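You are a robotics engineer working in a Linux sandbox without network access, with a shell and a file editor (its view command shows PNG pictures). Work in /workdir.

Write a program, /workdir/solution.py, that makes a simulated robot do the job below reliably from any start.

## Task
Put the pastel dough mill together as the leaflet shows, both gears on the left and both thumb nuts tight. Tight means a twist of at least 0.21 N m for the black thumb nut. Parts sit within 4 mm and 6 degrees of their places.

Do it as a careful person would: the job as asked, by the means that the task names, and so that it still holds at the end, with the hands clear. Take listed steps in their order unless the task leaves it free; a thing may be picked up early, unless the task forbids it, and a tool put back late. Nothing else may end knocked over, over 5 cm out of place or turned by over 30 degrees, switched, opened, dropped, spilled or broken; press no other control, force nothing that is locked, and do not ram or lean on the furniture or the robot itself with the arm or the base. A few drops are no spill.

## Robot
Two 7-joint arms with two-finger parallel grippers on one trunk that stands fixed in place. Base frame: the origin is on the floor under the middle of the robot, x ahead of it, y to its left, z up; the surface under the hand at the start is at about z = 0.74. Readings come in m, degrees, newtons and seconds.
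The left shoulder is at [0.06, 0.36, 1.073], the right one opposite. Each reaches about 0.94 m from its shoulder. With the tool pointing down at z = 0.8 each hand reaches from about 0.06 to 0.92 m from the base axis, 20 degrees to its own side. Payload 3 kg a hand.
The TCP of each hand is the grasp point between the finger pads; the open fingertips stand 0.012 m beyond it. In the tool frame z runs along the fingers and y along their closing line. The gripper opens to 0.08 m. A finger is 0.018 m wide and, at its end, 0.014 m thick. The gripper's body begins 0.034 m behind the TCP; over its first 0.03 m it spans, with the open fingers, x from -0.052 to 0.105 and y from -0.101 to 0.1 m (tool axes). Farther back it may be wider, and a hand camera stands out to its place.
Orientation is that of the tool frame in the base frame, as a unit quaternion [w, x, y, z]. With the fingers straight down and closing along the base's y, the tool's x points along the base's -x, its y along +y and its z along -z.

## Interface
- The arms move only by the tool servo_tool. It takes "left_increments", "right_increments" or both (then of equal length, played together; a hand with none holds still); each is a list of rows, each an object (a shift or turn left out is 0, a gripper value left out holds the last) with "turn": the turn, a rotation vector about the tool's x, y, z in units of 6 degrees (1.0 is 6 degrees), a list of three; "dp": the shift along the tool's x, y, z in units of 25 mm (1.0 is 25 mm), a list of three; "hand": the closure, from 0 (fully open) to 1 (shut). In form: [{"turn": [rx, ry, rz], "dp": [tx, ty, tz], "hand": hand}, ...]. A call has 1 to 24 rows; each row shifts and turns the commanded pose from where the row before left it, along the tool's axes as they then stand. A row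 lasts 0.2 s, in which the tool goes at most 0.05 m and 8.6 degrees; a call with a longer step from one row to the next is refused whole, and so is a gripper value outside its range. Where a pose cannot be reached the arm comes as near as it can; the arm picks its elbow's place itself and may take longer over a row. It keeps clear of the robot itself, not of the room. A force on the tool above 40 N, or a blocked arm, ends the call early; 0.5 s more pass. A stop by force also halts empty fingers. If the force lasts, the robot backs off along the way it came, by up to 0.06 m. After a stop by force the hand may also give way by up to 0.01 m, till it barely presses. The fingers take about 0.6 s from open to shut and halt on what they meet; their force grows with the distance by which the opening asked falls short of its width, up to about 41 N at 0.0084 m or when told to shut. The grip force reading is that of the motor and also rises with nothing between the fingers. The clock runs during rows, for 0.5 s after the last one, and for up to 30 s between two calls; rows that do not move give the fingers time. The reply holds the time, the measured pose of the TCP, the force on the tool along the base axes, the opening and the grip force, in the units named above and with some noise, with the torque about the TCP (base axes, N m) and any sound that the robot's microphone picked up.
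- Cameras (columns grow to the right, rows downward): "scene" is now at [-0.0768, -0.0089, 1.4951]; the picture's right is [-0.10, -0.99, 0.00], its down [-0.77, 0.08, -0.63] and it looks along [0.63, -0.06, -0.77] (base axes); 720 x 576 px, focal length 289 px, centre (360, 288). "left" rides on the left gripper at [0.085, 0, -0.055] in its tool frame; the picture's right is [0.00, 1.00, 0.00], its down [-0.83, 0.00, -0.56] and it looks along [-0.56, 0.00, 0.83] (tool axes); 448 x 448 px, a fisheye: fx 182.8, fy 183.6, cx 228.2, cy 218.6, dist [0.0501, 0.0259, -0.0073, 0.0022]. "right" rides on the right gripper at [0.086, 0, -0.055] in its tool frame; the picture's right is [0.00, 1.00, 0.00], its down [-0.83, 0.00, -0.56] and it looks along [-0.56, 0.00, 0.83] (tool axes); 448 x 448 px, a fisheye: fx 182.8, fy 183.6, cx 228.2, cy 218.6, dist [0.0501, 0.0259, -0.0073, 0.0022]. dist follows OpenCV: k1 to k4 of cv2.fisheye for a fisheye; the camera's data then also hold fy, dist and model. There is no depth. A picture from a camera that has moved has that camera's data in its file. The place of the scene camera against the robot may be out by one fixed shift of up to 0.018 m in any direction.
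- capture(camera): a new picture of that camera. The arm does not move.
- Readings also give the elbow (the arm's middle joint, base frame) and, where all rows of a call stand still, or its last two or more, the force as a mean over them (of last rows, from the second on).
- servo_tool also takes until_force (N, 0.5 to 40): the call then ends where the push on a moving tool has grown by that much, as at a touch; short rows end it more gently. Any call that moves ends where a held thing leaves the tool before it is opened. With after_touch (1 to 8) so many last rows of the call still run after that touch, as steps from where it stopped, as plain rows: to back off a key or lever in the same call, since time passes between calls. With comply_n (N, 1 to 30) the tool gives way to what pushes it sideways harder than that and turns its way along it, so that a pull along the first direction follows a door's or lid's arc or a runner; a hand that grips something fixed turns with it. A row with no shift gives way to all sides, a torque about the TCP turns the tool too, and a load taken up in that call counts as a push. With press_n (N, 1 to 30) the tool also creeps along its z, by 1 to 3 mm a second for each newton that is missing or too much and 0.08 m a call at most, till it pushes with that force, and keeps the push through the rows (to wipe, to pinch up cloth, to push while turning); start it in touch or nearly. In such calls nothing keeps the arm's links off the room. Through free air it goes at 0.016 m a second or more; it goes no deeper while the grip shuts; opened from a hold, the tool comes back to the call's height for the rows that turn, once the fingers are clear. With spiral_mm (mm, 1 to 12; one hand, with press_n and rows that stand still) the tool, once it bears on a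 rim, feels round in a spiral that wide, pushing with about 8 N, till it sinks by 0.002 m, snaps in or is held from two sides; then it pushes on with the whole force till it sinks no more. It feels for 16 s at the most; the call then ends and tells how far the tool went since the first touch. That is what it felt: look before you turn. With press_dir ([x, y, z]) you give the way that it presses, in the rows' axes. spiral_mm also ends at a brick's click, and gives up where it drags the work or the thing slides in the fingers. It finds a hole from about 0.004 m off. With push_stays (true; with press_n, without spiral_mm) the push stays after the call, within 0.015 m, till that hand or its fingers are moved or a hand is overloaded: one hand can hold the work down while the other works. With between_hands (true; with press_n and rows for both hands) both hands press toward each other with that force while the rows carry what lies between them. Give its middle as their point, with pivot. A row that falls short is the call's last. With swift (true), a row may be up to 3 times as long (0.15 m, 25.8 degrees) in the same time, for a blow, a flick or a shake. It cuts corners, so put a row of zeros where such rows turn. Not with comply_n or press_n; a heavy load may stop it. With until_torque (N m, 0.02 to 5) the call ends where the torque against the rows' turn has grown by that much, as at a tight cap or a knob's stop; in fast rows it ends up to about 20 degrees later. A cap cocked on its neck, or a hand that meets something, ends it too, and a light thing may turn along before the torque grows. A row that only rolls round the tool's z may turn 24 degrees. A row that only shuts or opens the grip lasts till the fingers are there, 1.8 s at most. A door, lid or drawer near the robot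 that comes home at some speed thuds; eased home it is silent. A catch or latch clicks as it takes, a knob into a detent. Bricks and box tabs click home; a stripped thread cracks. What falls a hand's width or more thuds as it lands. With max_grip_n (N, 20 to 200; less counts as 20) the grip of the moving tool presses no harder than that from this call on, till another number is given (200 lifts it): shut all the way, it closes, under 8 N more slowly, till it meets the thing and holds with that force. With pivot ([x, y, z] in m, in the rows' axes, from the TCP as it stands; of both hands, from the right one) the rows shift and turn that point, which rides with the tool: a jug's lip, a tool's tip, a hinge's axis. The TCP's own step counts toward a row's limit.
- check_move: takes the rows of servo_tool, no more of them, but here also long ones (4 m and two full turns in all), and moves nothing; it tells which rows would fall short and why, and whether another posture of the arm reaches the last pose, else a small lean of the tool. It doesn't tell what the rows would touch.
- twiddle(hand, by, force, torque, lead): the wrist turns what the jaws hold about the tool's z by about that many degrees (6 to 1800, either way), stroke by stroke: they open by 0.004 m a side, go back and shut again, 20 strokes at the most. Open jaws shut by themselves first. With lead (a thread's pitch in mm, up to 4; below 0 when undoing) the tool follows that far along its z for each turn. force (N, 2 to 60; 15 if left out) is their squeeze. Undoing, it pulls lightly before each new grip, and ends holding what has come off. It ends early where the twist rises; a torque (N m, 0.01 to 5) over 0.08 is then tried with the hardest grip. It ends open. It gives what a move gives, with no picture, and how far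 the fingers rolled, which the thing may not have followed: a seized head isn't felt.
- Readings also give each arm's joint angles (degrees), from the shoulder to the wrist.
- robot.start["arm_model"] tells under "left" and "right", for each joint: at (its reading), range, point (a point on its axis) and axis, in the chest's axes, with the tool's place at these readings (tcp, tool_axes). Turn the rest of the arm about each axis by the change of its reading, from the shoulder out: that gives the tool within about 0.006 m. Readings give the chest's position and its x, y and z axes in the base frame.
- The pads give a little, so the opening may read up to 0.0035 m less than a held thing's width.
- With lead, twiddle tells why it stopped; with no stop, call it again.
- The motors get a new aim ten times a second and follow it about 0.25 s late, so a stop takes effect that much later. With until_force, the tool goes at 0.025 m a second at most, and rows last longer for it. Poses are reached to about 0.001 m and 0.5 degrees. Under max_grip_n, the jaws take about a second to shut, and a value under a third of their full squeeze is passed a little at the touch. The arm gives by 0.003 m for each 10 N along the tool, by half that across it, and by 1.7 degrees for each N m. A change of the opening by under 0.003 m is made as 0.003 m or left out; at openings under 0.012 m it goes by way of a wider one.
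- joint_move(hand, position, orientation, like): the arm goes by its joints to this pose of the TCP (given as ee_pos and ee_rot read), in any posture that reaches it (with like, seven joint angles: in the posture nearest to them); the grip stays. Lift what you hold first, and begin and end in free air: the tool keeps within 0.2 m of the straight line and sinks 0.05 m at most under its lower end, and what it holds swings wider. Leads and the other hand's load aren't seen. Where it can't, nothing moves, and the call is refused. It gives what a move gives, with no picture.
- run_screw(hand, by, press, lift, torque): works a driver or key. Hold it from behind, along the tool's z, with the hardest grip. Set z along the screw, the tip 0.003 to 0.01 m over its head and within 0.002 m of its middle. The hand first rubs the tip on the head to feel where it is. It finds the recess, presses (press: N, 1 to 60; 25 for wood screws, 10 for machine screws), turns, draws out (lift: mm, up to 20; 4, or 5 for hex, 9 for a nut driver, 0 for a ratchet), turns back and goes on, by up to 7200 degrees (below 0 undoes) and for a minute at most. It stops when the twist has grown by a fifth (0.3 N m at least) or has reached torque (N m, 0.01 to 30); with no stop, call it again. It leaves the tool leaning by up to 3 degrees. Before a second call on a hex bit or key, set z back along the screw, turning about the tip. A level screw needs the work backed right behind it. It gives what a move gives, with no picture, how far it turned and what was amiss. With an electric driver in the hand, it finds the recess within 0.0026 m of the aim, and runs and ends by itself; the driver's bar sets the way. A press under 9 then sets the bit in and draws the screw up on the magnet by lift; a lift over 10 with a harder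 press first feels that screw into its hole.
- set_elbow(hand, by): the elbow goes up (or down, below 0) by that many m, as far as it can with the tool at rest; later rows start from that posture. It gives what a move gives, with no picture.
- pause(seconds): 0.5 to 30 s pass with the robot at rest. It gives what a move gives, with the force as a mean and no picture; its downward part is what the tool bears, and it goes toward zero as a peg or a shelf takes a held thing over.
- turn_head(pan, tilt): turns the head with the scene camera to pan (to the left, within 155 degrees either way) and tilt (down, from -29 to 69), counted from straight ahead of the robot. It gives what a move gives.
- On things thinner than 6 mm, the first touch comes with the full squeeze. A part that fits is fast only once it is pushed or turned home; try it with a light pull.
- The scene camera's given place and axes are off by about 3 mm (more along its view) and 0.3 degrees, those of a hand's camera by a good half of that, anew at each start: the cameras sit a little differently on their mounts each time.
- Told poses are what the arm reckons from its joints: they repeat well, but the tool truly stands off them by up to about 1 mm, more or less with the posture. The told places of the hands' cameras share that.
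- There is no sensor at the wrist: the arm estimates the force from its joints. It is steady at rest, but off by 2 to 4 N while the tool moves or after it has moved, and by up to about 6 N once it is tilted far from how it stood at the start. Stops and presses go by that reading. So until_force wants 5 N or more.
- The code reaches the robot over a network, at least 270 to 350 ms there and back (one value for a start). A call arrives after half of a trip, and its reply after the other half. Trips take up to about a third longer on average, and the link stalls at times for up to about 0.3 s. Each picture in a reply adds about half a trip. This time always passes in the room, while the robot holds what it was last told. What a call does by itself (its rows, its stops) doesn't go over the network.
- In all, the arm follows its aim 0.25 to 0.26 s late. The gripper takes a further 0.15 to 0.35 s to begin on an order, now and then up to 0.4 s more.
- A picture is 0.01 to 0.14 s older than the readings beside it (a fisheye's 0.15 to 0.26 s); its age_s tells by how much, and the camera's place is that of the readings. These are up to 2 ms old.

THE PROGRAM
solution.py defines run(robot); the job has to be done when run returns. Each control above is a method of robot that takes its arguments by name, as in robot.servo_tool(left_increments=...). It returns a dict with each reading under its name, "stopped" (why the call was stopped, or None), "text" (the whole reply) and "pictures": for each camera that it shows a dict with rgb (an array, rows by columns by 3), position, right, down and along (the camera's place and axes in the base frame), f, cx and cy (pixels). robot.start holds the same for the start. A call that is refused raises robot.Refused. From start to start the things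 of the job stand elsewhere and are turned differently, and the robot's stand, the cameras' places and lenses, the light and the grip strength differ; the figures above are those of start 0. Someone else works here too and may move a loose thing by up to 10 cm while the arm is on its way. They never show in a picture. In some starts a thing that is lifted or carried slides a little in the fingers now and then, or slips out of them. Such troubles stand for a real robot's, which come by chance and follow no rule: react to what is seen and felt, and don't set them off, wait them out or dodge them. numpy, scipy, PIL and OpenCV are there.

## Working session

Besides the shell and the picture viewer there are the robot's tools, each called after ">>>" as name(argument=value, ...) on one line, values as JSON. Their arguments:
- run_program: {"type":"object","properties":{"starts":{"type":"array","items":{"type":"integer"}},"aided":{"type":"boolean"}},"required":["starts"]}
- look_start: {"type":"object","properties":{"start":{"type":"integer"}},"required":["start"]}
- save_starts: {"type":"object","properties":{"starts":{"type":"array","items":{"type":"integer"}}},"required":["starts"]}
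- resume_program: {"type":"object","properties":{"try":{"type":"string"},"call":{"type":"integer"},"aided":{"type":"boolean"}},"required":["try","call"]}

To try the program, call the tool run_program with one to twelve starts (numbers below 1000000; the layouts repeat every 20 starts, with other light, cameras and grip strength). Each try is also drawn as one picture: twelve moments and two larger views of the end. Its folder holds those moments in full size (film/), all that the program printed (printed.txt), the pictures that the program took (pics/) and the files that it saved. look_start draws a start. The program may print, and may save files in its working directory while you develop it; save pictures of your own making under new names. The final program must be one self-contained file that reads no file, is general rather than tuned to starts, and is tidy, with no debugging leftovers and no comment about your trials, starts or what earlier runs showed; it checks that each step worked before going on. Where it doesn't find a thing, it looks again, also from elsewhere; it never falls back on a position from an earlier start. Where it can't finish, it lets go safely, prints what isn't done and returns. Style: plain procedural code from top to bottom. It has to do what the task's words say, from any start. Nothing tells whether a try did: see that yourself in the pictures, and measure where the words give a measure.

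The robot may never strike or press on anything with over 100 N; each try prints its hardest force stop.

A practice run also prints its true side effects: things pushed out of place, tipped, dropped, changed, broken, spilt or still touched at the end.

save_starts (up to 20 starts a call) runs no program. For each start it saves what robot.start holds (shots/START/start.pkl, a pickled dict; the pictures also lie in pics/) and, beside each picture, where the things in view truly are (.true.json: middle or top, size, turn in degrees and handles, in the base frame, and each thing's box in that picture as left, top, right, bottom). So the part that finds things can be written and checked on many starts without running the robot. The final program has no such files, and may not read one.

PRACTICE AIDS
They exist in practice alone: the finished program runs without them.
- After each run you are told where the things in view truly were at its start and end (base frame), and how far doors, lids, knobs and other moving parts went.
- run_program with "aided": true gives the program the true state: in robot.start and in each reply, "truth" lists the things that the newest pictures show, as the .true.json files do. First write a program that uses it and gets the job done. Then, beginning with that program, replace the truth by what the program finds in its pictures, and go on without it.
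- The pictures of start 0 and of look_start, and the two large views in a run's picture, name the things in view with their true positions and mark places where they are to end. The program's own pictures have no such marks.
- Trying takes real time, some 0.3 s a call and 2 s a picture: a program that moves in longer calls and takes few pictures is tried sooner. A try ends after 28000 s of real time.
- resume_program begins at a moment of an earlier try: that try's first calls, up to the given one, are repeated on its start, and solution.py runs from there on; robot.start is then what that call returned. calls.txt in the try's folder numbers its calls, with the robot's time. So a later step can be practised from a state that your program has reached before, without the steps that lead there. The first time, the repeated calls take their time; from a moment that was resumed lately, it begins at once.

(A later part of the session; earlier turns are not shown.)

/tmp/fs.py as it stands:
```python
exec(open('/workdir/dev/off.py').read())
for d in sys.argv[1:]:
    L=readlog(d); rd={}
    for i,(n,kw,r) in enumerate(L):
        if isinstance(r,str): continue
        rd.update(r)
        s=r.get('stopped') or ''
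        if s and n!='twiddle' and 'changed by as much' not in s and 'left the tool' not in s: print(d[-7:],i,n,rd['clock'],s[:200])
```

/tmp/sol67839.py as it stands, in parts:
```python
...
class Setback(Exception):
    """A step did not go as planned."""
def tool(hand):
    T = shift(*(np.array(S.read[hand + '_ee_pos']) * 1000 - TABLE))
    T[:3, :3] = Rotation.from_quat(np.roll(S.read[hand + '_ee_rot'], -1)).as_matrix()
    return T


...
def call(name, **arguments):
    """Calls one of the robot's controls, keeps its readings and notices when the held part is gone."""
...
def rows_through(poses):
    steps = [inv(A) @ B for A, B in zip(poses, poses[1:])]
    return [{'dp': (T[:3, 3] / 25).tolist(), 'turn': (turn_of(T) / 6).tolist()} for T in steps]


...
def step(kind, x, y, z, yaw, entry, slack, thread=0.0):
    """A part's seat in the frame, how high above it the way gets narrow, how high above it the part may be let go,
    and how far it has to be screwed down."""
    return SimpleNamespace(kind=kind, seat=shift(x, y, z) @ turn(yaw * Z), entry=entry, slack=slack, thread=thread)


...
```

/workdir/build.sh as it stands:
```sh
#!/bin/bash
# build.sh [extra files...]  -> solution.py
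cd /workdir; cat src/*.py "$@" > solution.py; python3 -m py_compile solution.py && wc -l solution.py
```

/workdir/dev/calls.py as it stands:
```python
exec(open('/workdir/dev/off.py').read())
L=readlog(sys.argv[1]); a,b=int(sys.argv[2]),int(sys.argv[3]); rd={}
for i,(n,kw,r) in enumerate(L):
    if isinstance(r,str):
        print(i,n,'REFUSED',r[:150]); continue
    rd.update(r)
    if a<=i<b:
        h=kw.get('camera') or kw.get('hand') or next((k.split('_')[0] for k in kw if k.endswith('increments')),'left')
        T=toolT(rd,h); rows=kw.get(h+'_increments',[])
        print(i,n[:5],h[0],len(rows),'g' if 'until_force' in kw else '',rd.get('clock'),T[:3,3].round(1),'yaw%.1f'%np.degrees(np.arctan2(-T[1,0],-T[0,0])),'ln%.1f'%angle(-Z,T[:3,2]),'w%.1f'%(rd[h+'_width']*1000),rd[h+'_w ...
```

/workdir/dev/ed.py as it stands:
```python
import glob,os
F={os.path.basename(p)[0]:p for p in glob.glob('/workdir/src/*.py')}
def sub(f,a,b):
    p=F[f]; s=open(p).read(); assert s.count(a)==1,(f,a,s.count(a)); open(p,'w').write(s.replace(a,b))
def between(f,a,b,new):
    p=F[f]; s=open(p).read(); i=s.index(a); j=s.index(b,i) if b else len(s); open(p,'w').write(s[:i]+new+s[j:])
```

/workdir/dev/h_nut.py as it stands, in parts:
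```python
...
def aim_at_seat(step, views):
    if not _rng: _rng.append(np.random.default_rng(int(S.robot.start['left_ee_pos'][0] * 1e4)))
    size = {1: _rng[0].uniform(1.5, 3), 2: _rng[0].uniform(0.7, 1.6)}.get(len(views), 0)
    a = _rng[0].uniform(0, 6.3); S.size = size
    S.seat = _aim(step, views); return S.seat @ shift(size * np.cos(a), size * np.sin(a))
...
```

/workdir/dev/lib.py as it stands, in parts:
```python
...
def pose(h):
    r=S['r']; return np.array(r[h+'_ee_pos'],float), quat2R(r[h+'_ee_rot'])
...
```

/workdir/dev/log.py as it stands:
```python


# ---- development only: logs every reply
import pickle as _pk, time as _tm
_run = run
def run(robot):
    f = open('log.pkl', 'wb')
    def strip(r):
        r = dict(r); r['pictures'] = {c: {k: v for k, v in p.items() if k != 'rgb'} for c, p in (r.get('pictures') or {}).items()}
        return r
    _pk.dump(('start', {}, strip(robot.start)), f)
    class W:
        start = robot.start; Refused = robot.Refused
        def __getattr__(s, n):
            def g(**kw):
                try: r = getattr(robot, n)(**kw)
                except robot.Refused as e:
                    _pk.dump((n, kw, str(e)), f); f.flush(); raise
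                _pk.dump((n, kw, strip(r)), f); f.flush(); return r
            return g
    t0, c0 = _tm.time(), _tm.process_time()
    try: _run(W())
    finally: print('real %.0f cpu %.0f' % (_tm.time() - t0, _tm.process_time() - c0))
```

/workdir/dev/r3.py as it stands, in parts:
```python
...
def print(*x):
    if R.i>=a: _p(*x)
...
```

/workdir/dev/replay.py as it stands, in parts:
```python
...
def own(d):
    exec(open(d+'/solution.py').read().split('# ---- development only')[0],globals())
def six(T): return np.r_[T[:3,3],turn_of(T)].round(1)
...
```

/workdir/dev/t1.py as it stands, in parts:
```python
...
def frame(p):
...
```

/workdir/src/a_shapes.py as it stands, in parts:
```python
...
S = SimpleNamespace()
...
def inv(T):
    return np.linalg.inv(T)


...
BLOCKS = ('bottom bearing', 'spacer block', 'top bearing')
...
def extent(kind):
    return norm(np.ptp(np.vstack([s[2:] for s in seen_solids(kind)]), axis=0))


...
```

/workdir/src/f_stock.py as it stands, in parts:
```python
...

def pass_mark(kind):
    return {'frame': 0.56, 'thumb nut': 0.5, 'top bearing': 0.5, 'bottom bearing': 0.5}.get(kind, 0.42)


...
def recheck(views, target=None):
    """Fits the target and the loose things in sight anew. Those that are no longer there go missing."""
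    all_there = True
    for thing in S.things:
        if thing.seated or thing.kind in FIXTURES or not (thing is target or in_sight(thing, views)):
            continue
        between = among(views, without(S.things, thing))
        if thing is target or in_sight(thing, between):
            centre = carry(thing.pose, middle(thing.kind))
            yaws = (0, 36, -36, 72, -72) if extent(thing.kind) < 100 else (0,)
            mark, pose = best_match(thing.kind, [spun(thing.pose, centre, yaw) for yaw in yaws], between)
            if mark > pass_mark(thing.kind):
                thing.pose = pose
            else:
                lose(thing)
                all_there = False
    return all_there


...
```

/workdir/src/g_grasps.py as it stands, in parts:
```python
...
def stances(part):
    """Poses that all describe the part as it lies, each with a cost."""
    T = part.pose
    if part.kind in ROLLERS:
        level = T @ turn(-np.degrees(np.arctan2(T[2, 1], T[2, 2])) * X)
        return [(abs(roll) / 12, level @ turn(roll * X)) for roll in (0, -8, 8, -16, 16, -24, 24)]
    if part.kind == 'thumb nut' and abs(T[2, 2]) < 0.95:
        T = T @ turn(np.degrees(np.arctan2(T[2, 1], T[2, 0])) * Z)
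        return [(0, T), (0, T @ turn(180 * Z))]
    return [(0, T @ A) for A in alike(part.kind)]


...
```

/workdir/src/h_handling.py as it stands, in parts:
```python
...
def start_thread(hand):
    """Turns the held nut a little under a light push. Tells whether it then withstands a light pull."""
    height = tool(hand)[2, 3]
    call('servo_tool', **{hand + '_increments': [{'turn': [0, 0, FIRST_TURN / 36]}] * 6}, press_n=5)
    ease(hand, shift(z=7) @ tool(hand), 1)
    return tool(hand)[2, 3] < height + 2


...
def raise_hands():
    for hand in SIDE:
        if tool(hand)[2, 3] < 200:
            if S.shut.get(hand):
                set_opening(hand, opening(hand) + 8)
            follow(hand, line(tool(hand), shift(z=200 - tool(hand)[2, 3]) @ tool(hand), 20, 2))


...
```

>>> run_program(starts=[21,32,36,38,44,46], aided=true)

```text
start 21: the program ran to its end; ended at 199 s after 86 calls; force stops 0; side effects: none; picture: runs/021_start21/film.png
truly, at the start (base frame, m): flour pan middle [0.596, 0.276, 0.751], turned 98.0 degrees; bottom bearing middle [0.427, 0.25, 0.751], turned -124.0 degrees; bottom bearing middle [0.559, 0.124, 0.751], turned -72.0 degrees; hand wheel roller middle [0.747, -0.181, 0.769], turned 59.0 degrees; spacer block middle [0.724, -0.015, 0.761], turned -142.0 degrees; spacer block middle [0.618, 0.157, 0.761], turned 93.0 degrees; plain roller middle [0.543, -0.357, 0.78], turned -89.0 degrees; top bearing middle [0.516, 0.411, 0.761], turned 142.0 degrees; top bearing middle [0.5, 0.221, 0.761], turned 77.0 degrees; top plate middle [0.453, -0.076, 0.758], turned -84.0 degrees; black thumb nut middle [0.475, -0.219, 0.752], turned 86.0 degrees; black thumb nut middle [0.48, -0.31, 0.752], turned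 -69.0 degrees; roller rest middle [0.583, -0.363, 0.761], turned -89.0 degrees; wooden rest middle [0.453, -0.076, 0.747], turned -84.0 degrees; leaflet middle [0.955, 0.196, 0.873], turned -89.0 degrees
truly, at the end (base frame, m): flour pan middle [0.596, 0.276, 0.751], turned 98.0 degrees; bottom bearing middle [0.427, 0.25, 0.751], turned -124.0 degrees; bottom bearing middle [0.559, 0.124, 0.751], turned -72.0 degrees; hand wheel roller middle [0.747, -0.181, 0.769], turned 59.0 degrees; spacer block middle [0.724, -0.015, 0.761], turned -142.0 degrees; spacer block middle [0.618, 0.157, 0.761], turned 93.0 degrees; plain roller middle [0.543, -0.357, 0.78], turned -89.0 degrees; top bearing middle [0.516, 0.411, 0.761], turned 142.0 degrees; top bearing middle [0.5, 0.221, 0.761], turned 77.0 degrees; top plate middle [0.453, -0.076, 0.758], turned -84.0 degrees; black thumb nut middle [0.586, 0.025, 0.896], turned 51.0 degrees; black thumb nut middle [0.63, -0.125, 0.896], turned -112.0 degrees
3.0 [-2.6 -0.6  9.4] True [-1.7  2.3  8. ] [-0.9, -1.1, 0.1] roll 45
left [([2.8, 1.1, 19.5], 0)]
1.8 [-1.1  1.5 10.1] True [-0.8  1.1  8.9] [-0.4, -3.8, 0.7] roll 58
left [([1.6, -1.4, 20.3], 0)]
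The mill is together.
real 189 cpu 24

start 32: the program ran to its end; ended at 215 s after 93 calls; force stops 0; side effects: none; picture: runs/021_start32/film.png
truly, at the start (base frame, m): flour pan middle [0.46, 0.236, 0.751], turned 28.0 degrees; bottom bearing middle [0.484, 0.141, 0.751], turned -35.0 degrees; bottom bearing middle [0.338, 0.105, 0.751], turned -53.0 degrees; hand wheel roller middle [0.677, -0.348, 0.769], turned 66.0 degrees; spacer block middle [0.252, 0.102, 0.761], turned -43.0 degrees; spacer block middle [0.327, 0.245, 0.761], turned 24.0 degrees; plain roller middle [0.389, -0.315, 0.78], turned -91.0 degrees; top bearing middle [0.582, 0.122, 0.761], turned 91.0 degrees; top bearing middle [0.3, 0.312, 0.761], turned -81.0 degrees; top plate middle [0.287, -0.075, 0.758], turned -108.0 degrees; black thumb nut middle [0.272, -0.323, 0.752], turned 102.0 degrees; black thumb nut middle [0.317, -0.236, 0.752], turned 13.0 degrees; leaflet middle [0.766, 0.14, 0.873], turned -86.0 degrees; roller rest middle [0.429, -0.322, 0.761], turned -91.0 degrees
truly, at the end (base frame, m): flour pan middle [0.46, 0.236, 0.751], turned 28.0 degrees; bottom bearing middle [0.484, 0.141, 0.751], turned -35.0 degrees; bottom bearing middle [0.338, 0.105, 0.751], turned -53.0 degrees; hand wheel roller middle [0.677, -0.348, 0.769], turned 66.0 degrees; spacer block middle [0.252, 0.102, 0.761], turned -43.0 degrees; spacer block middle [0.327, 0.245, 0.761], turned 24.0 degrees; plain roller middle [0.389, -0.315, 0.78], turned -91.0 degrees; top bearing middle [0.582, 0.122, 0.761], turned 91.0 degrees; top bearing middle [0.3, 0.312, 0.761], turned -81.0 degrees; top plate middle [0.287, -0.075, 0.758], turned -108.0 degrees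; black thumb nut middle [0.48, -0.125, 0.896], turned -71.0 degrees; black thumb nut middle [0.436, 0.025, 0.896], turned -16.0 degrees; roller rest middle [0.429, -0.322, 0.761], turned -91.0 degrees
2.3 [ 0.7 -2.2 10.9] True [ 0.7 -1.8 10.5] [-1.3, -1.8, -1.5] roll 33
left [([-0.5, 2.0, 20.9], 0)]
2.5 [ 2.7  0.  10.5] False [ 2.4 -0.8 13.5] [-0.6, -0.6, -1.8] roll 40
0.8 [-0.6 -0.   9.2] True [-0.2  0.2  8.9] [-1.0, -1.3, -8.8] roll 40
left [([0.5, -1.1, 20.5], 0)]
The mill is together.
real 234 cpu 25

start 36: the program ran to its end; ended at 199 s after 85 calls; force stops 1, the hardest at 40 N; side effects: none; picture: runs/021_start36/film.png
truly, at the start (base frame, m): flour pan middle [0.577, 0.296, 0.751], turned 121.0 degrees; bottom bearing middle [0.386, 0.367, 0.751], turned -107.0 degrees; bottom bearing middle [0.449, 0.443, 0.751], turned 163.0 degrees; hand wheel roller middle [0.561, 0.051, 0.769], turned 94.0 degrees; spacer block middle [0.313, 0.28, 0.761], turned -45.0 degrees; spacer block middle [0.374, 0.285, 0.761], turned -133.0 degrees; plain roller middle [0.42, -0.243, 0.78], turned -91.0 degrees; top bearing middle [0.318, 0.23, 0.761], turned -75.0 degrees; top bearing middle [0.334, 0.436, 0.761], turned 73.0 degrees; top plate middle [0.307, 0.036, 0.758], turned -109.0 degrees; black thumb nut middle [0.264, -0.154, 0.752], turned 116.0 degrees; black thumb nut middle [0.304, -0.224, 0.752], turned 50.0 degrees; leaflet middle [0.756, 0.342, 0.873], turned -91.0 degrees; roller rest middle [0.46, -0.25, 0.761], turned -91.0 degrees; wooden rest middle [0.307, 0.036, 0.747], turned -109.0 degrees
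truly, at the end (base frame, m): flour pan middle [0.577, 0.296, 0.751], turned 121.0 degrees; bottom bearing middle [0.386, 0.367, 0.751], turned -107.0 degrees; bottom bearing middle [0.449, 0.443, 0.751], turned 163.0 degrees; hand wheel roller middle [0.561, 0.051, 0.769], turned 94.0 degrees; spacer block middle [0.313, 0.28, 0.761], turned -45.0 degrees; spacer block middle [0.374, 0.285, 0.761], turned -133.0 degrees; plain roller middle [0.42, -0.243, 0.78], turned -91.0 degrees; top bearing middle [0.318, 0.23, 0.761], turned -75.0 degrees; top bearing middle [0.334, 0.436, 0.761], turned 73.0 degrees; top plate middle [0.307, 0.036, 0.758], turned -109.0 degrees; black thumb nut middle [0.436, 0.125, 0.896], turned -106.0 degrees; black thumb nut middle [0.48, -0.025, 0.896], turned 62.0 degrees
2.2 [ 0.3  2.5 10.6] True [-0.2  0.3 10.4] [0.2, -3.5, 0.5] roll 23
left [([-0.6, -2.1, 20.3], 0)]
1.5 [-0.2  0.5 10.5] True [ 0.1  0.3 10.3] [-1.4, -0.4, -0.2] roll 34
left [([0.5, 1.3, 20.0], 0)]
The mill is together.
real 191 cpu 24

start 38: the program ran to its end; ended at 384 s after 169 calls; force stops 0; side effects: none; picture: runs/021_start38/film.png
truly, at the start (base frame, m): flour pan middle [0.582, 0.177, 0.751], turned -120.0 degrees; bottom bearing middle [0.603, -0.11, 0.751], turned 123.0 degrees; bottom bearing middle [0.565, 0.002, 0.751], turned -71.0 degrees; hand wheel roller middle [0.676, -0.247, 0.769], turned -9.0 degrees; spacer block middle [0.474, 0.26, 0.761], turned 88.0 degrees; spacer block middle [0.345, 0.106, 0.761], turned 132.0 degrees; plain roller middle [0.401, -0.261, 0.78], turned -87.0 degrees; top bearing middle [0.342, 0.254, 0.761], turned 175.0 degrees; top bearing middle [0.409, 0.265, 0.761], turned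 -9.0 degrees; top plate middle [0.286, -0.035, 0.758], turned -110.0 degrees; black thumb nut middle [0.323, -0.254, 0.752], turned 86.0 degrees; black thumb nut middle [0.318, -0.381, 0.752], turned -91.0 degrees; leaflet middle [0.761, 0.24, 0.873], turned -93.0 degrees; roller rest middle [0.441, -0.265, 0.761], turned -87.0 degrees
truly, at the end (base frame, m): flour pan middle [0.582, 0.177, 0.751], turned -120.0 degrees; bottom bearing middle [0.603, -0.11, 0.751], turned 123.0 degrees; bottom bearing middle [0.565, 0.002, 0.751], turned -71.0 degrees; hand wheel roller middle [0.676, -0.247, 0.769], turned -9.0 degrees; spacer block middle [0.474, 0.26, 0.761], turned 88.0 degrees; spacer block middle [0.345, 0.106, 0.761], turned 132.0 degrees; plain roller middle [0.401, -0.261, 0.78], turned -87.0 degrees; top bearing middle [0.342, 0.254, 0.761], turned 175.0 degrees; top bearing middle [0.409, 0.265, 0.761], turned -9.0 degrees; top plate middle [0.286, -0.035, 0.758], turned -110.0 degrees; black thumb nut middle [0.436, 0.025, 0.896], turned -163.0 degrees; black thumb nut middle [0.48, -0.125, 0.896], turned -98.0 degrees
1.7 [-1.1  0.1  9.9] True [-1.   0.9  9.9] [0.0, 0.1, -1.1] roll 33
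left [([0.9, -0.2, 20.7], 0)]
At 166 s, the hand has no room at the thumb nut.
2.4 [-1.1  2.   9.5] False [-1.   1.6 13.8] [0.9, 2.7, -1.4] roll 52
1.3 [ 0.7 -1.2  8. ] False [ 0.5 -1.5 12.7] [0.2, -1.5, -0.7] roll 52
0.0 [ 1.7 -0.   7.9] False [ 0.7 -0.1 11.6] [-0.1, 1.5, -1.0] roll 52
At 296 s, the thumb nut has turned in the fingers.
2.4 [2.4 1.2 9.9] False [ 2.6  1.3 14.4] [0.7, 0.6, -2.4] roll 52
0.9 [-0.4 -0.4 10.1] True [-0.4 -0.1  9.9] [1.1, 0.9, -0.6] roll 52
left [([-0.1, 0.8, 20.2], 0)]
The mill is together.
real 374 cpu 34

start 44: the program ran to its end; ended at 307 s after 138 calls; force stops 0; side effects: none; picture: runs/021_start44/film.png
truly, at the start (base frame, m): flour pan middle [0.511, 0.312, 0.751], turned -130.0 degrees; bottom bearing middle [0.629, 0.053, 0.751], turned -97.0 degrees; bottom bearing middle [0.408, 0.21, 0.751], turned -28.0 degrees; hand wheel roller middle [0.677, -0.085, 0.769], turned 25.0 degrees; spacer block middle [0.285, -0.051, 0.761], turned 20.0 degrees; spacer block middle [0.627, 0.407, 0.761], turned -89.0 degrees; plain roller middle [0.431, -0.277, 0.78], turned -88.0 degrees; top bearing middle [0.344, 0.215, 0.761], turned 79.0 degrees; top bearing middle [0.337, 0.281, 0.761], turned 119.0 degrees; top plate middle [0.374, 0.045, 0.758], turned -108.0 degrees; black thumb nut middle [0.398, -0.144, 0.752], turned -172.0 degrees; black thumb nut middle [0.308, -0.134, 0.752], turned -136.0 degrees; leaflet middle [0.815, 0.24, 0.873], turned -97.0 degrees; roller rest middle [0.471, -0.282, 0.761], turned -88.0 degrees; wooden rest middle [0.374, 0.045, 0.747], turned -108.0 degrees
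truly, at the end (base frame, m): flour pan middle [0.511, 0.312, 0.751], turned -130.0 degrees; bottom bearing middle [0.629, 0.053, 0.751], turned -97.0 degrees; bottom bearing middle [0.408, 0.21, 0.751], turned -28.0 degrees; hand wheel roller middle [0.677, -0.085, 0.769], turned 25.0 degrees; spacer block middle [0.285, -0.051, 0.761], turned 20.0 degrees; spacer block middle [0.627, 0.407, 0.761], turned -89.0 degrees; plain roller middle [0.431, -0.277, 0.78], turned -88.0 degrees; top bearing middle [0.344, 0.215, 0.761], turned 79.0 degrees; top bearing middle [0.337, 0.281, 0.761], turned 119.0 degrees; top plate middle [0.374, 0.045, 0.758], turned -108.0 degrees; black thumb nut middle [0.486, 0.075, 0.896], turned -130.0 degrees; black thumb nut middle [0.53, -0.075, 0.896], turned 20.0 degrees
At 105 s, the hand has no room at the thumb nut.
2.7 [ 2.1  1.2 10.8] False [ 2.8  1.  15.7] [0.6, -1.7, -1.0] roll 24
1.0 [ 1.2  0.3 10.2] False [ 1.9 -0.1 14.8] [2.1, 1.5, -1.1] roll 25
0.0 [ 0.6 -0.   8.7] True [ 0.4 -0.2  8.5] [-0.2, -0.2, -0.3] roll 25
left [([0.2, -0.5, 20.0], 0)]
At 212 s, the fingers did not get the thumb nut as planned.
2.9 [-2.7 -1.6 10.5] False [-2.2 -1.5 14.6] [0.0, 0.1, -0.2] roll 34
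1.1 [-1.   0.1 10.9] True [-0.2  1.1 10.6] [0.5, -0.8, 0.2] roll 34
left [([0.8, -1.3, 19.7], 0)]
The mill is together.
real 298 cpu 30

start 46: the program ran to its end; ended at 237 s after 102 calls; force stops 0; side effects: none; picture: runs/021_start46/film.png
truly, at the start (base frame, m): flour pan middle [0.524, 0.367, 0.751], turned 61.0 degrees; bottom bearing middle [0.787, 0.058, 0.751], turned -36.0 degrees; bottom bearing middle [0.519, 0.27, 0.751], turned 133.0 degrees; hand wheel roller middle [0.682, -0.239, 0.78], turned -55.0 degrees; spacer block middle [0.605, 0.212, 0.761], turned 173.0 degrees; spacer block middle [0.448, 0.02, 0.761], turned -112.0 degrees; plain roller middle [0.602, -0.265, 0.78], turned -55.0 degrees; top bearing middle [0.649, 0.378, 0.761], turned -170.0 degrees; top bearing middle [0.636, 0.281, 0.761], turned -68.0 degrees; top plate middle [0.525, 0.05, 0.758], turned -90.0 degrees; black thumb nut middle [0.487, -0.193, 0.752], turned -178.0 degrees; black thumb nut middle [0.471, -0.299, 0.752], turned -115.0 degrees; roller rest middle [0.639, -0.248, 0.761], turned -55.0 degrees; wooden rest middle [0.525, 0.05, 0.747], turned -90.0 degrees
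truly, at the end (base frame, m): flour pan middle [0.524, 0.367, 0.751], turned 61.0 degrees; bottom bearing middle [0.787, 0.058, 0.751], turned -36.0 degrees; bottom bearing middle [0.519, 0.27, 0.751], turned 133.0 degrees; hand wheel roller middle [0.682, -0.239, 0.78], turned -55.0 degrees; spacer block middle [0.605, 0.212, 0.761], turned 173.0 degrees; spacer block middle [0.448, 0.02, 0.761], turned -112.0 degrees; plain roller middle [0.602, -0.265, 0.78], turned -55.0 degrees; top bearing middle [0.649, 0.378, 0.761], turned -170.0 degrees; top bearing middle [0.636, 0.281, 0.761], turned -68.0 degrees; top plate middle [0.525, 0.05, 0.758], turned -90.0 degrees; black thumb nut middle [0.636, 0.125, 0.896], turned -69.0 degrees; black thumb nut middle [0.68, -0.025, 0.896], turned 172.0 degrees
At 108 s, the hand has no room at the thumb nut.
1.8 [ 2.4  0.4 10.8] False [ 2.3 -0.2 15.4] [-0.8, -0.8, -1.9] roll 13
1.5 [-1.4  0.3 10.8] True [-0.6  1.  10.6] [2.4, 1.5, 0.0] roll 13
left [([1.0, 0.1, 20.3], 0)]
1.6 [ 1.  -0.1  9.2] True [ 0.4 -0.7  8.9] [-2.0, -0.8, -1.4] roll 52
left [([-1.5, 0.2, 20.6], 0)]
The mill is together.
real 227 cpu 27
```

```bash
cd /workdir; python3 /tmp/fs.py runs/021*; python3 dev/calls.py runs/021_start36 46 85 | cut -c1-150; python3 dev/r3.py runs/021_start44 90 215; python3 dev/r3.py runs/021_start46 90 125
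```

```text
start36 78 servo_tool 183.6 stopped in row 1 (left hand): the force on the tool passed its limit at 40 N (the readings are from after the stop); the commanded pose is now the measured one
46 captu l 0  127.5 [439.2 123.2 195.4] yaw-0.1 ln0.4 w31.0 [-1.6, -1.7, -0.3]  
47 servo l 1 g 129.2 [436.8 124.3 195.5] yaw0.5 ln0.3 w31.0 [1.3, -2.1, 0.0]  
48 servo l 4 g 130.8 [436.5 124.9 176.2] yaw0.5 ln0.3 w31.0 [0.0, 0.3, 1.0]  
49 captu l 0  130.8 [436.5 124.9 176.2] yaw0.5 ln0.3 w31.0 [0.0, 0.3, 1.0]  
50 servo l 1 g 132.4 [437.4 126.7 171.1] yaw-0.1 ln0.4 w31.0 [-0.4, -1.2, 1.1]  
51 servo l 1 g 133.5 [436.3 128.1 169.3] yaw0.3 ln0.7 w31.0 [-1.4, -0.3, 0.1]  
52 servo l 8 g 135.3 [437.  127.2 168.9] yaw0.3 ln0.3 w31.0 [-0.4, 0.4, 0.7] ft hand): the force on the tool changed by as much as w 
53 servo l 6  137.4 [436.2 124.7 168.7] yaw-54.0 ln0.2 w30.8 [-4.0, -6.0, 5.6]  
54 servo l 7 g 138.8 [436.2 124.7 168.7] yaw-54.0 ln0.3 w30.8 [0.2, -3.5, 0.5] ft hand): the force on the tool changed by as much as w 
55 servo l 1  140.5 [437.  126.8 168.6] yaw-54.0 ln0.3 w38.8 [-0.1, -0.2, 1.4]  
56 pause l 0  142.3 [437.  126.8 168.6] yaw-54.0 ln0.3 w38.8 [0.2, -0.3, 1.4]  
57 captu l 0  142.3 [437.  126.8 168.6] yaw-54.0 ln0.3 w38.8 [0.2, -0.3, 1.4]  
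58 servo l 2  144.1 [436.2 127.1 199.8] yaw-54.0 ln0.2 w38.8 [-1.2, -0.2, -0.4]  
59 check l 7  144.1 [436.2 127.1 199.8] yaw-54.0 ln0.2 w38.8 [-1.2, -0.2, -0.4]  every row is in reach
60 servo l 16  148.7 [ 305.4 -224.7   98.5] yaw-83.8 ln0.3 w38.8 [-0.3, 0.0, 0.2]  
61 captu l 0  148.7 [ 305.4 -224.7   98.5] yaw-83.8 ln0.3 w38.8 [-0.3, 0.0, 0.2]  
62 servo l 1  150.7 [ 305.4 -224.7   98.6] yaw-83.8 ln0.3 w50.7 [-0.4, 0.1, 0.1]  
63 servo l 16  154.7 [ 303.3 -224.3  103.2] yaw5.5 ln0.1 w50.7 [-0.6, -0.7, 0.1]  
64 captu l 0  154.7 [ 303.3 -224.3  103.2] yaw5.5 ln0.1 w50.7 [-0.6, -0.7, 0.1]  
65 servo l 24 g 161.4 [ 303.4 -223.9   83.9] yaw-41.9 ln0.1 w50.7 [0.2, -0.2, -0.3]  
66 servo l 12 g 164.6 [ 303.6 -224.3   74.2] yaw-66.2 ln0.3 w50.7 [-0.2, -0.8, 0.6]  
67 servo l 8 g 167.0 [ 303.3 -224.4   36. ] yaw-66.1 ln0.2 w50.7 [-1.8, 0.7, 1.5]  
68 servo l 3 g 168.4 [ 303.6 -224.3   27.6] yaw-66.1 ln0.3 w50.7 [-0.3, 0.3, 1.4]  
69 servo l 2 g 169.6 [ 303.7 -223.9   24.5] yaw-66.1 ln0.3 w50.7 [0.1, -0.8, 1.2]  
70 servo l 1  171.7 [ 303.8 -224.    24.2] yaw-66.1 ln0.3 w31.2 [-0.8, -1.0, 1.5]  
71 captu l 0  171.7 [ 303.8 -224.    24.2] yaw-66.1 ln0.3 w31.2 [-0.8, -1.0, 1.5]  
72 servo l 21  177.3 [479.8 -25.4 196. ] yaw0.1 ln0.3 w31.2 [-1.2, -1.5, 0.1]  
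73 captu l 0  177.3 [479.8 -25.4 196. ] yaw0.1 ln0.3 w31.2 [-1.2, -1.5, 0.1]  
74 servo l 1 g 179.0 [479.7 -25.3 196. ] yaw0.6 ln0.4 w31.2 [-0.6, -0.5, 0.1]  
75 servo l 4 g 180.7 [479.3 -24.9 177. ] yaw0.2 ln0.4 w31.2 [-0.9, 0.1, 0.6]  
76 captu l 0  180.7 [479.3 -24.9 177. ] yaw0.2 ln0.4 w31.2 [-0.9, 0.1, 0.6]  
77 servo l 1 g 182.3 [479.8 -26.5 172.6] yaw0.2 ln0.4 w31.2 [-0.6, 0.4, 0.9]  
78 servo l 1 g 183.6 [479.6 -24.9 169.7] yaw0.3 ln0.6 w31.0 [0.4, 0.9, 1.2] ft hand): the force on the tool passed its limit at 40  
79 servo l 6  185.6 [479.7 -24.8 169.5] yaw-53.6 ln0.2 w31.0 [-1.7, 0.8, 4.8]  
80 servo l 7 g 187.8 [479.6 -24.8 169.5] yaw-53.6 ln0.3 w31.0 [-1.4, -0.4, -0.2] ft hand): the force on the tool changed by as much as w 
81 servo l 1  189.6 [479.7 -24.8 169.5] yaw-53.6 ln0.3 w39.0 [-0.3, -1.0, 0.3]  
82 pause l 0  191.4 [479.7 -24.8 169.5] yaw-53.6 ln0.3 w39.0 [-0.4, -1.2, 0.2]  
83 captu l 0  191.4 [479.7 -24.8 169.5] yaw-53.6 ln0.3 w39.0 [-0.4, -1.2, 0.2]  
84 servo l 2  193.3 [479.9 -24.6 200.9] yaw-53.6 ln0.1 w39.0 [-1.0, 0.0, 0.1]  
At 97 s, the left arm was held up on its way.
diverged at 33: check_move vs logged capture
At 100 s, the left arm was held up on its way.
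diverged at 34: check_move vs logged capture
```

```bash
cd /workdir; python3 - <<'EOF'
exec(open('/workdir/dev/ed.py').read())
sub('f','''            yaws = (0, 36, -36, 72, -72) if extent(thing.kind) < 100 else (0,)
''','''            yaws = (0, 36, -36, 72, -72) if thing.kind in BLOCKS or nut_on_its_side(thing) else (0,)
''')
sub('f','''def pass_mark(kind):''','''def nut_on_its_side(thing):
    return thing.kind == 'thumb nut' and abs(thing.pose[2, 2]) < 0.95


def pass_mark(kind):''')
sub('g',"    if part.kind == 'thumb nut' and abs(T[2, 2]) < 0.95:\n","    if nut_on_its_side(part):\n")
EOF
cat > dev/h_drop.py <<'EOF'


# ---- development only: drops every small part once on its way
STEPS = [s for s in STEPS if s.kind in BLOCKS + ('thumb nut', 'top plate')]
_follow, _lower, _do, _rng, _due = follow, lower_into, do_step, [], [False, False]
def do_step(step):
    _due[0] = step.kind != 'top plate'; t0 = S.read['clock']
    r = _do(step); print('==', step.kind, r, '%.0f' % (S.read['clock'] - t0)); return r
def lower_into(step):
    _due[1] = _due[0]
    try: return _lower(step)
    finally: _due[1] = False
def follow(hand, poses, **options):
    if not _due[1]: return _follow(hand, poses, **options)
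    _due[:] = False, False
    if not _rng: _rng.append(np.random.default_rng(int(S.robot.start['left_ee_pos'][0] * 1e4)))
    ok = [k for k in range(2, min(len(poses), 23)) if (np.abs((inv(S.frame.pose) @ poses[k])[:2, 3]) - (62, 115)).max() > 45]
    if not ok: return _follow(hand, poses, **options)
    k = _rng[0].choice(ok); part = S.held
    rows = rows_through([tool(hand)] + poses[:k + 1]) + [{}] * 2
    for row in rows[max(k - 2, 0):]: row['hand'] = 1 - (part.width + 16) / 80
    S.held = None; call('servo_tool', **{hand + '_increments': rows}); S.shut[hand] = False
    part.pose, S.mishap = tool(hand) @ part.grip, True; S.missing.append(part)
    raise Setback('drop')
def tighten(nut, seat): pass
_cs = check_seat
def check_seat(part, seat):
    if part.kind != 'thumb nut': return _cs(part, seat)
    part.seated = True; raise_hands()
def report(setback):
    if str(setback) != 'drop': print('%.0f %s' % (S.read['clock'], str(setback)[:50]))
EOF
sed -i "s/split('# ---- development only')\[0\]/split('# ---- development only: logs')[0]/" dev/replay.py
./build.sh dev/h_drop.py dev/log.py
```

```text
1542 solution.py
```

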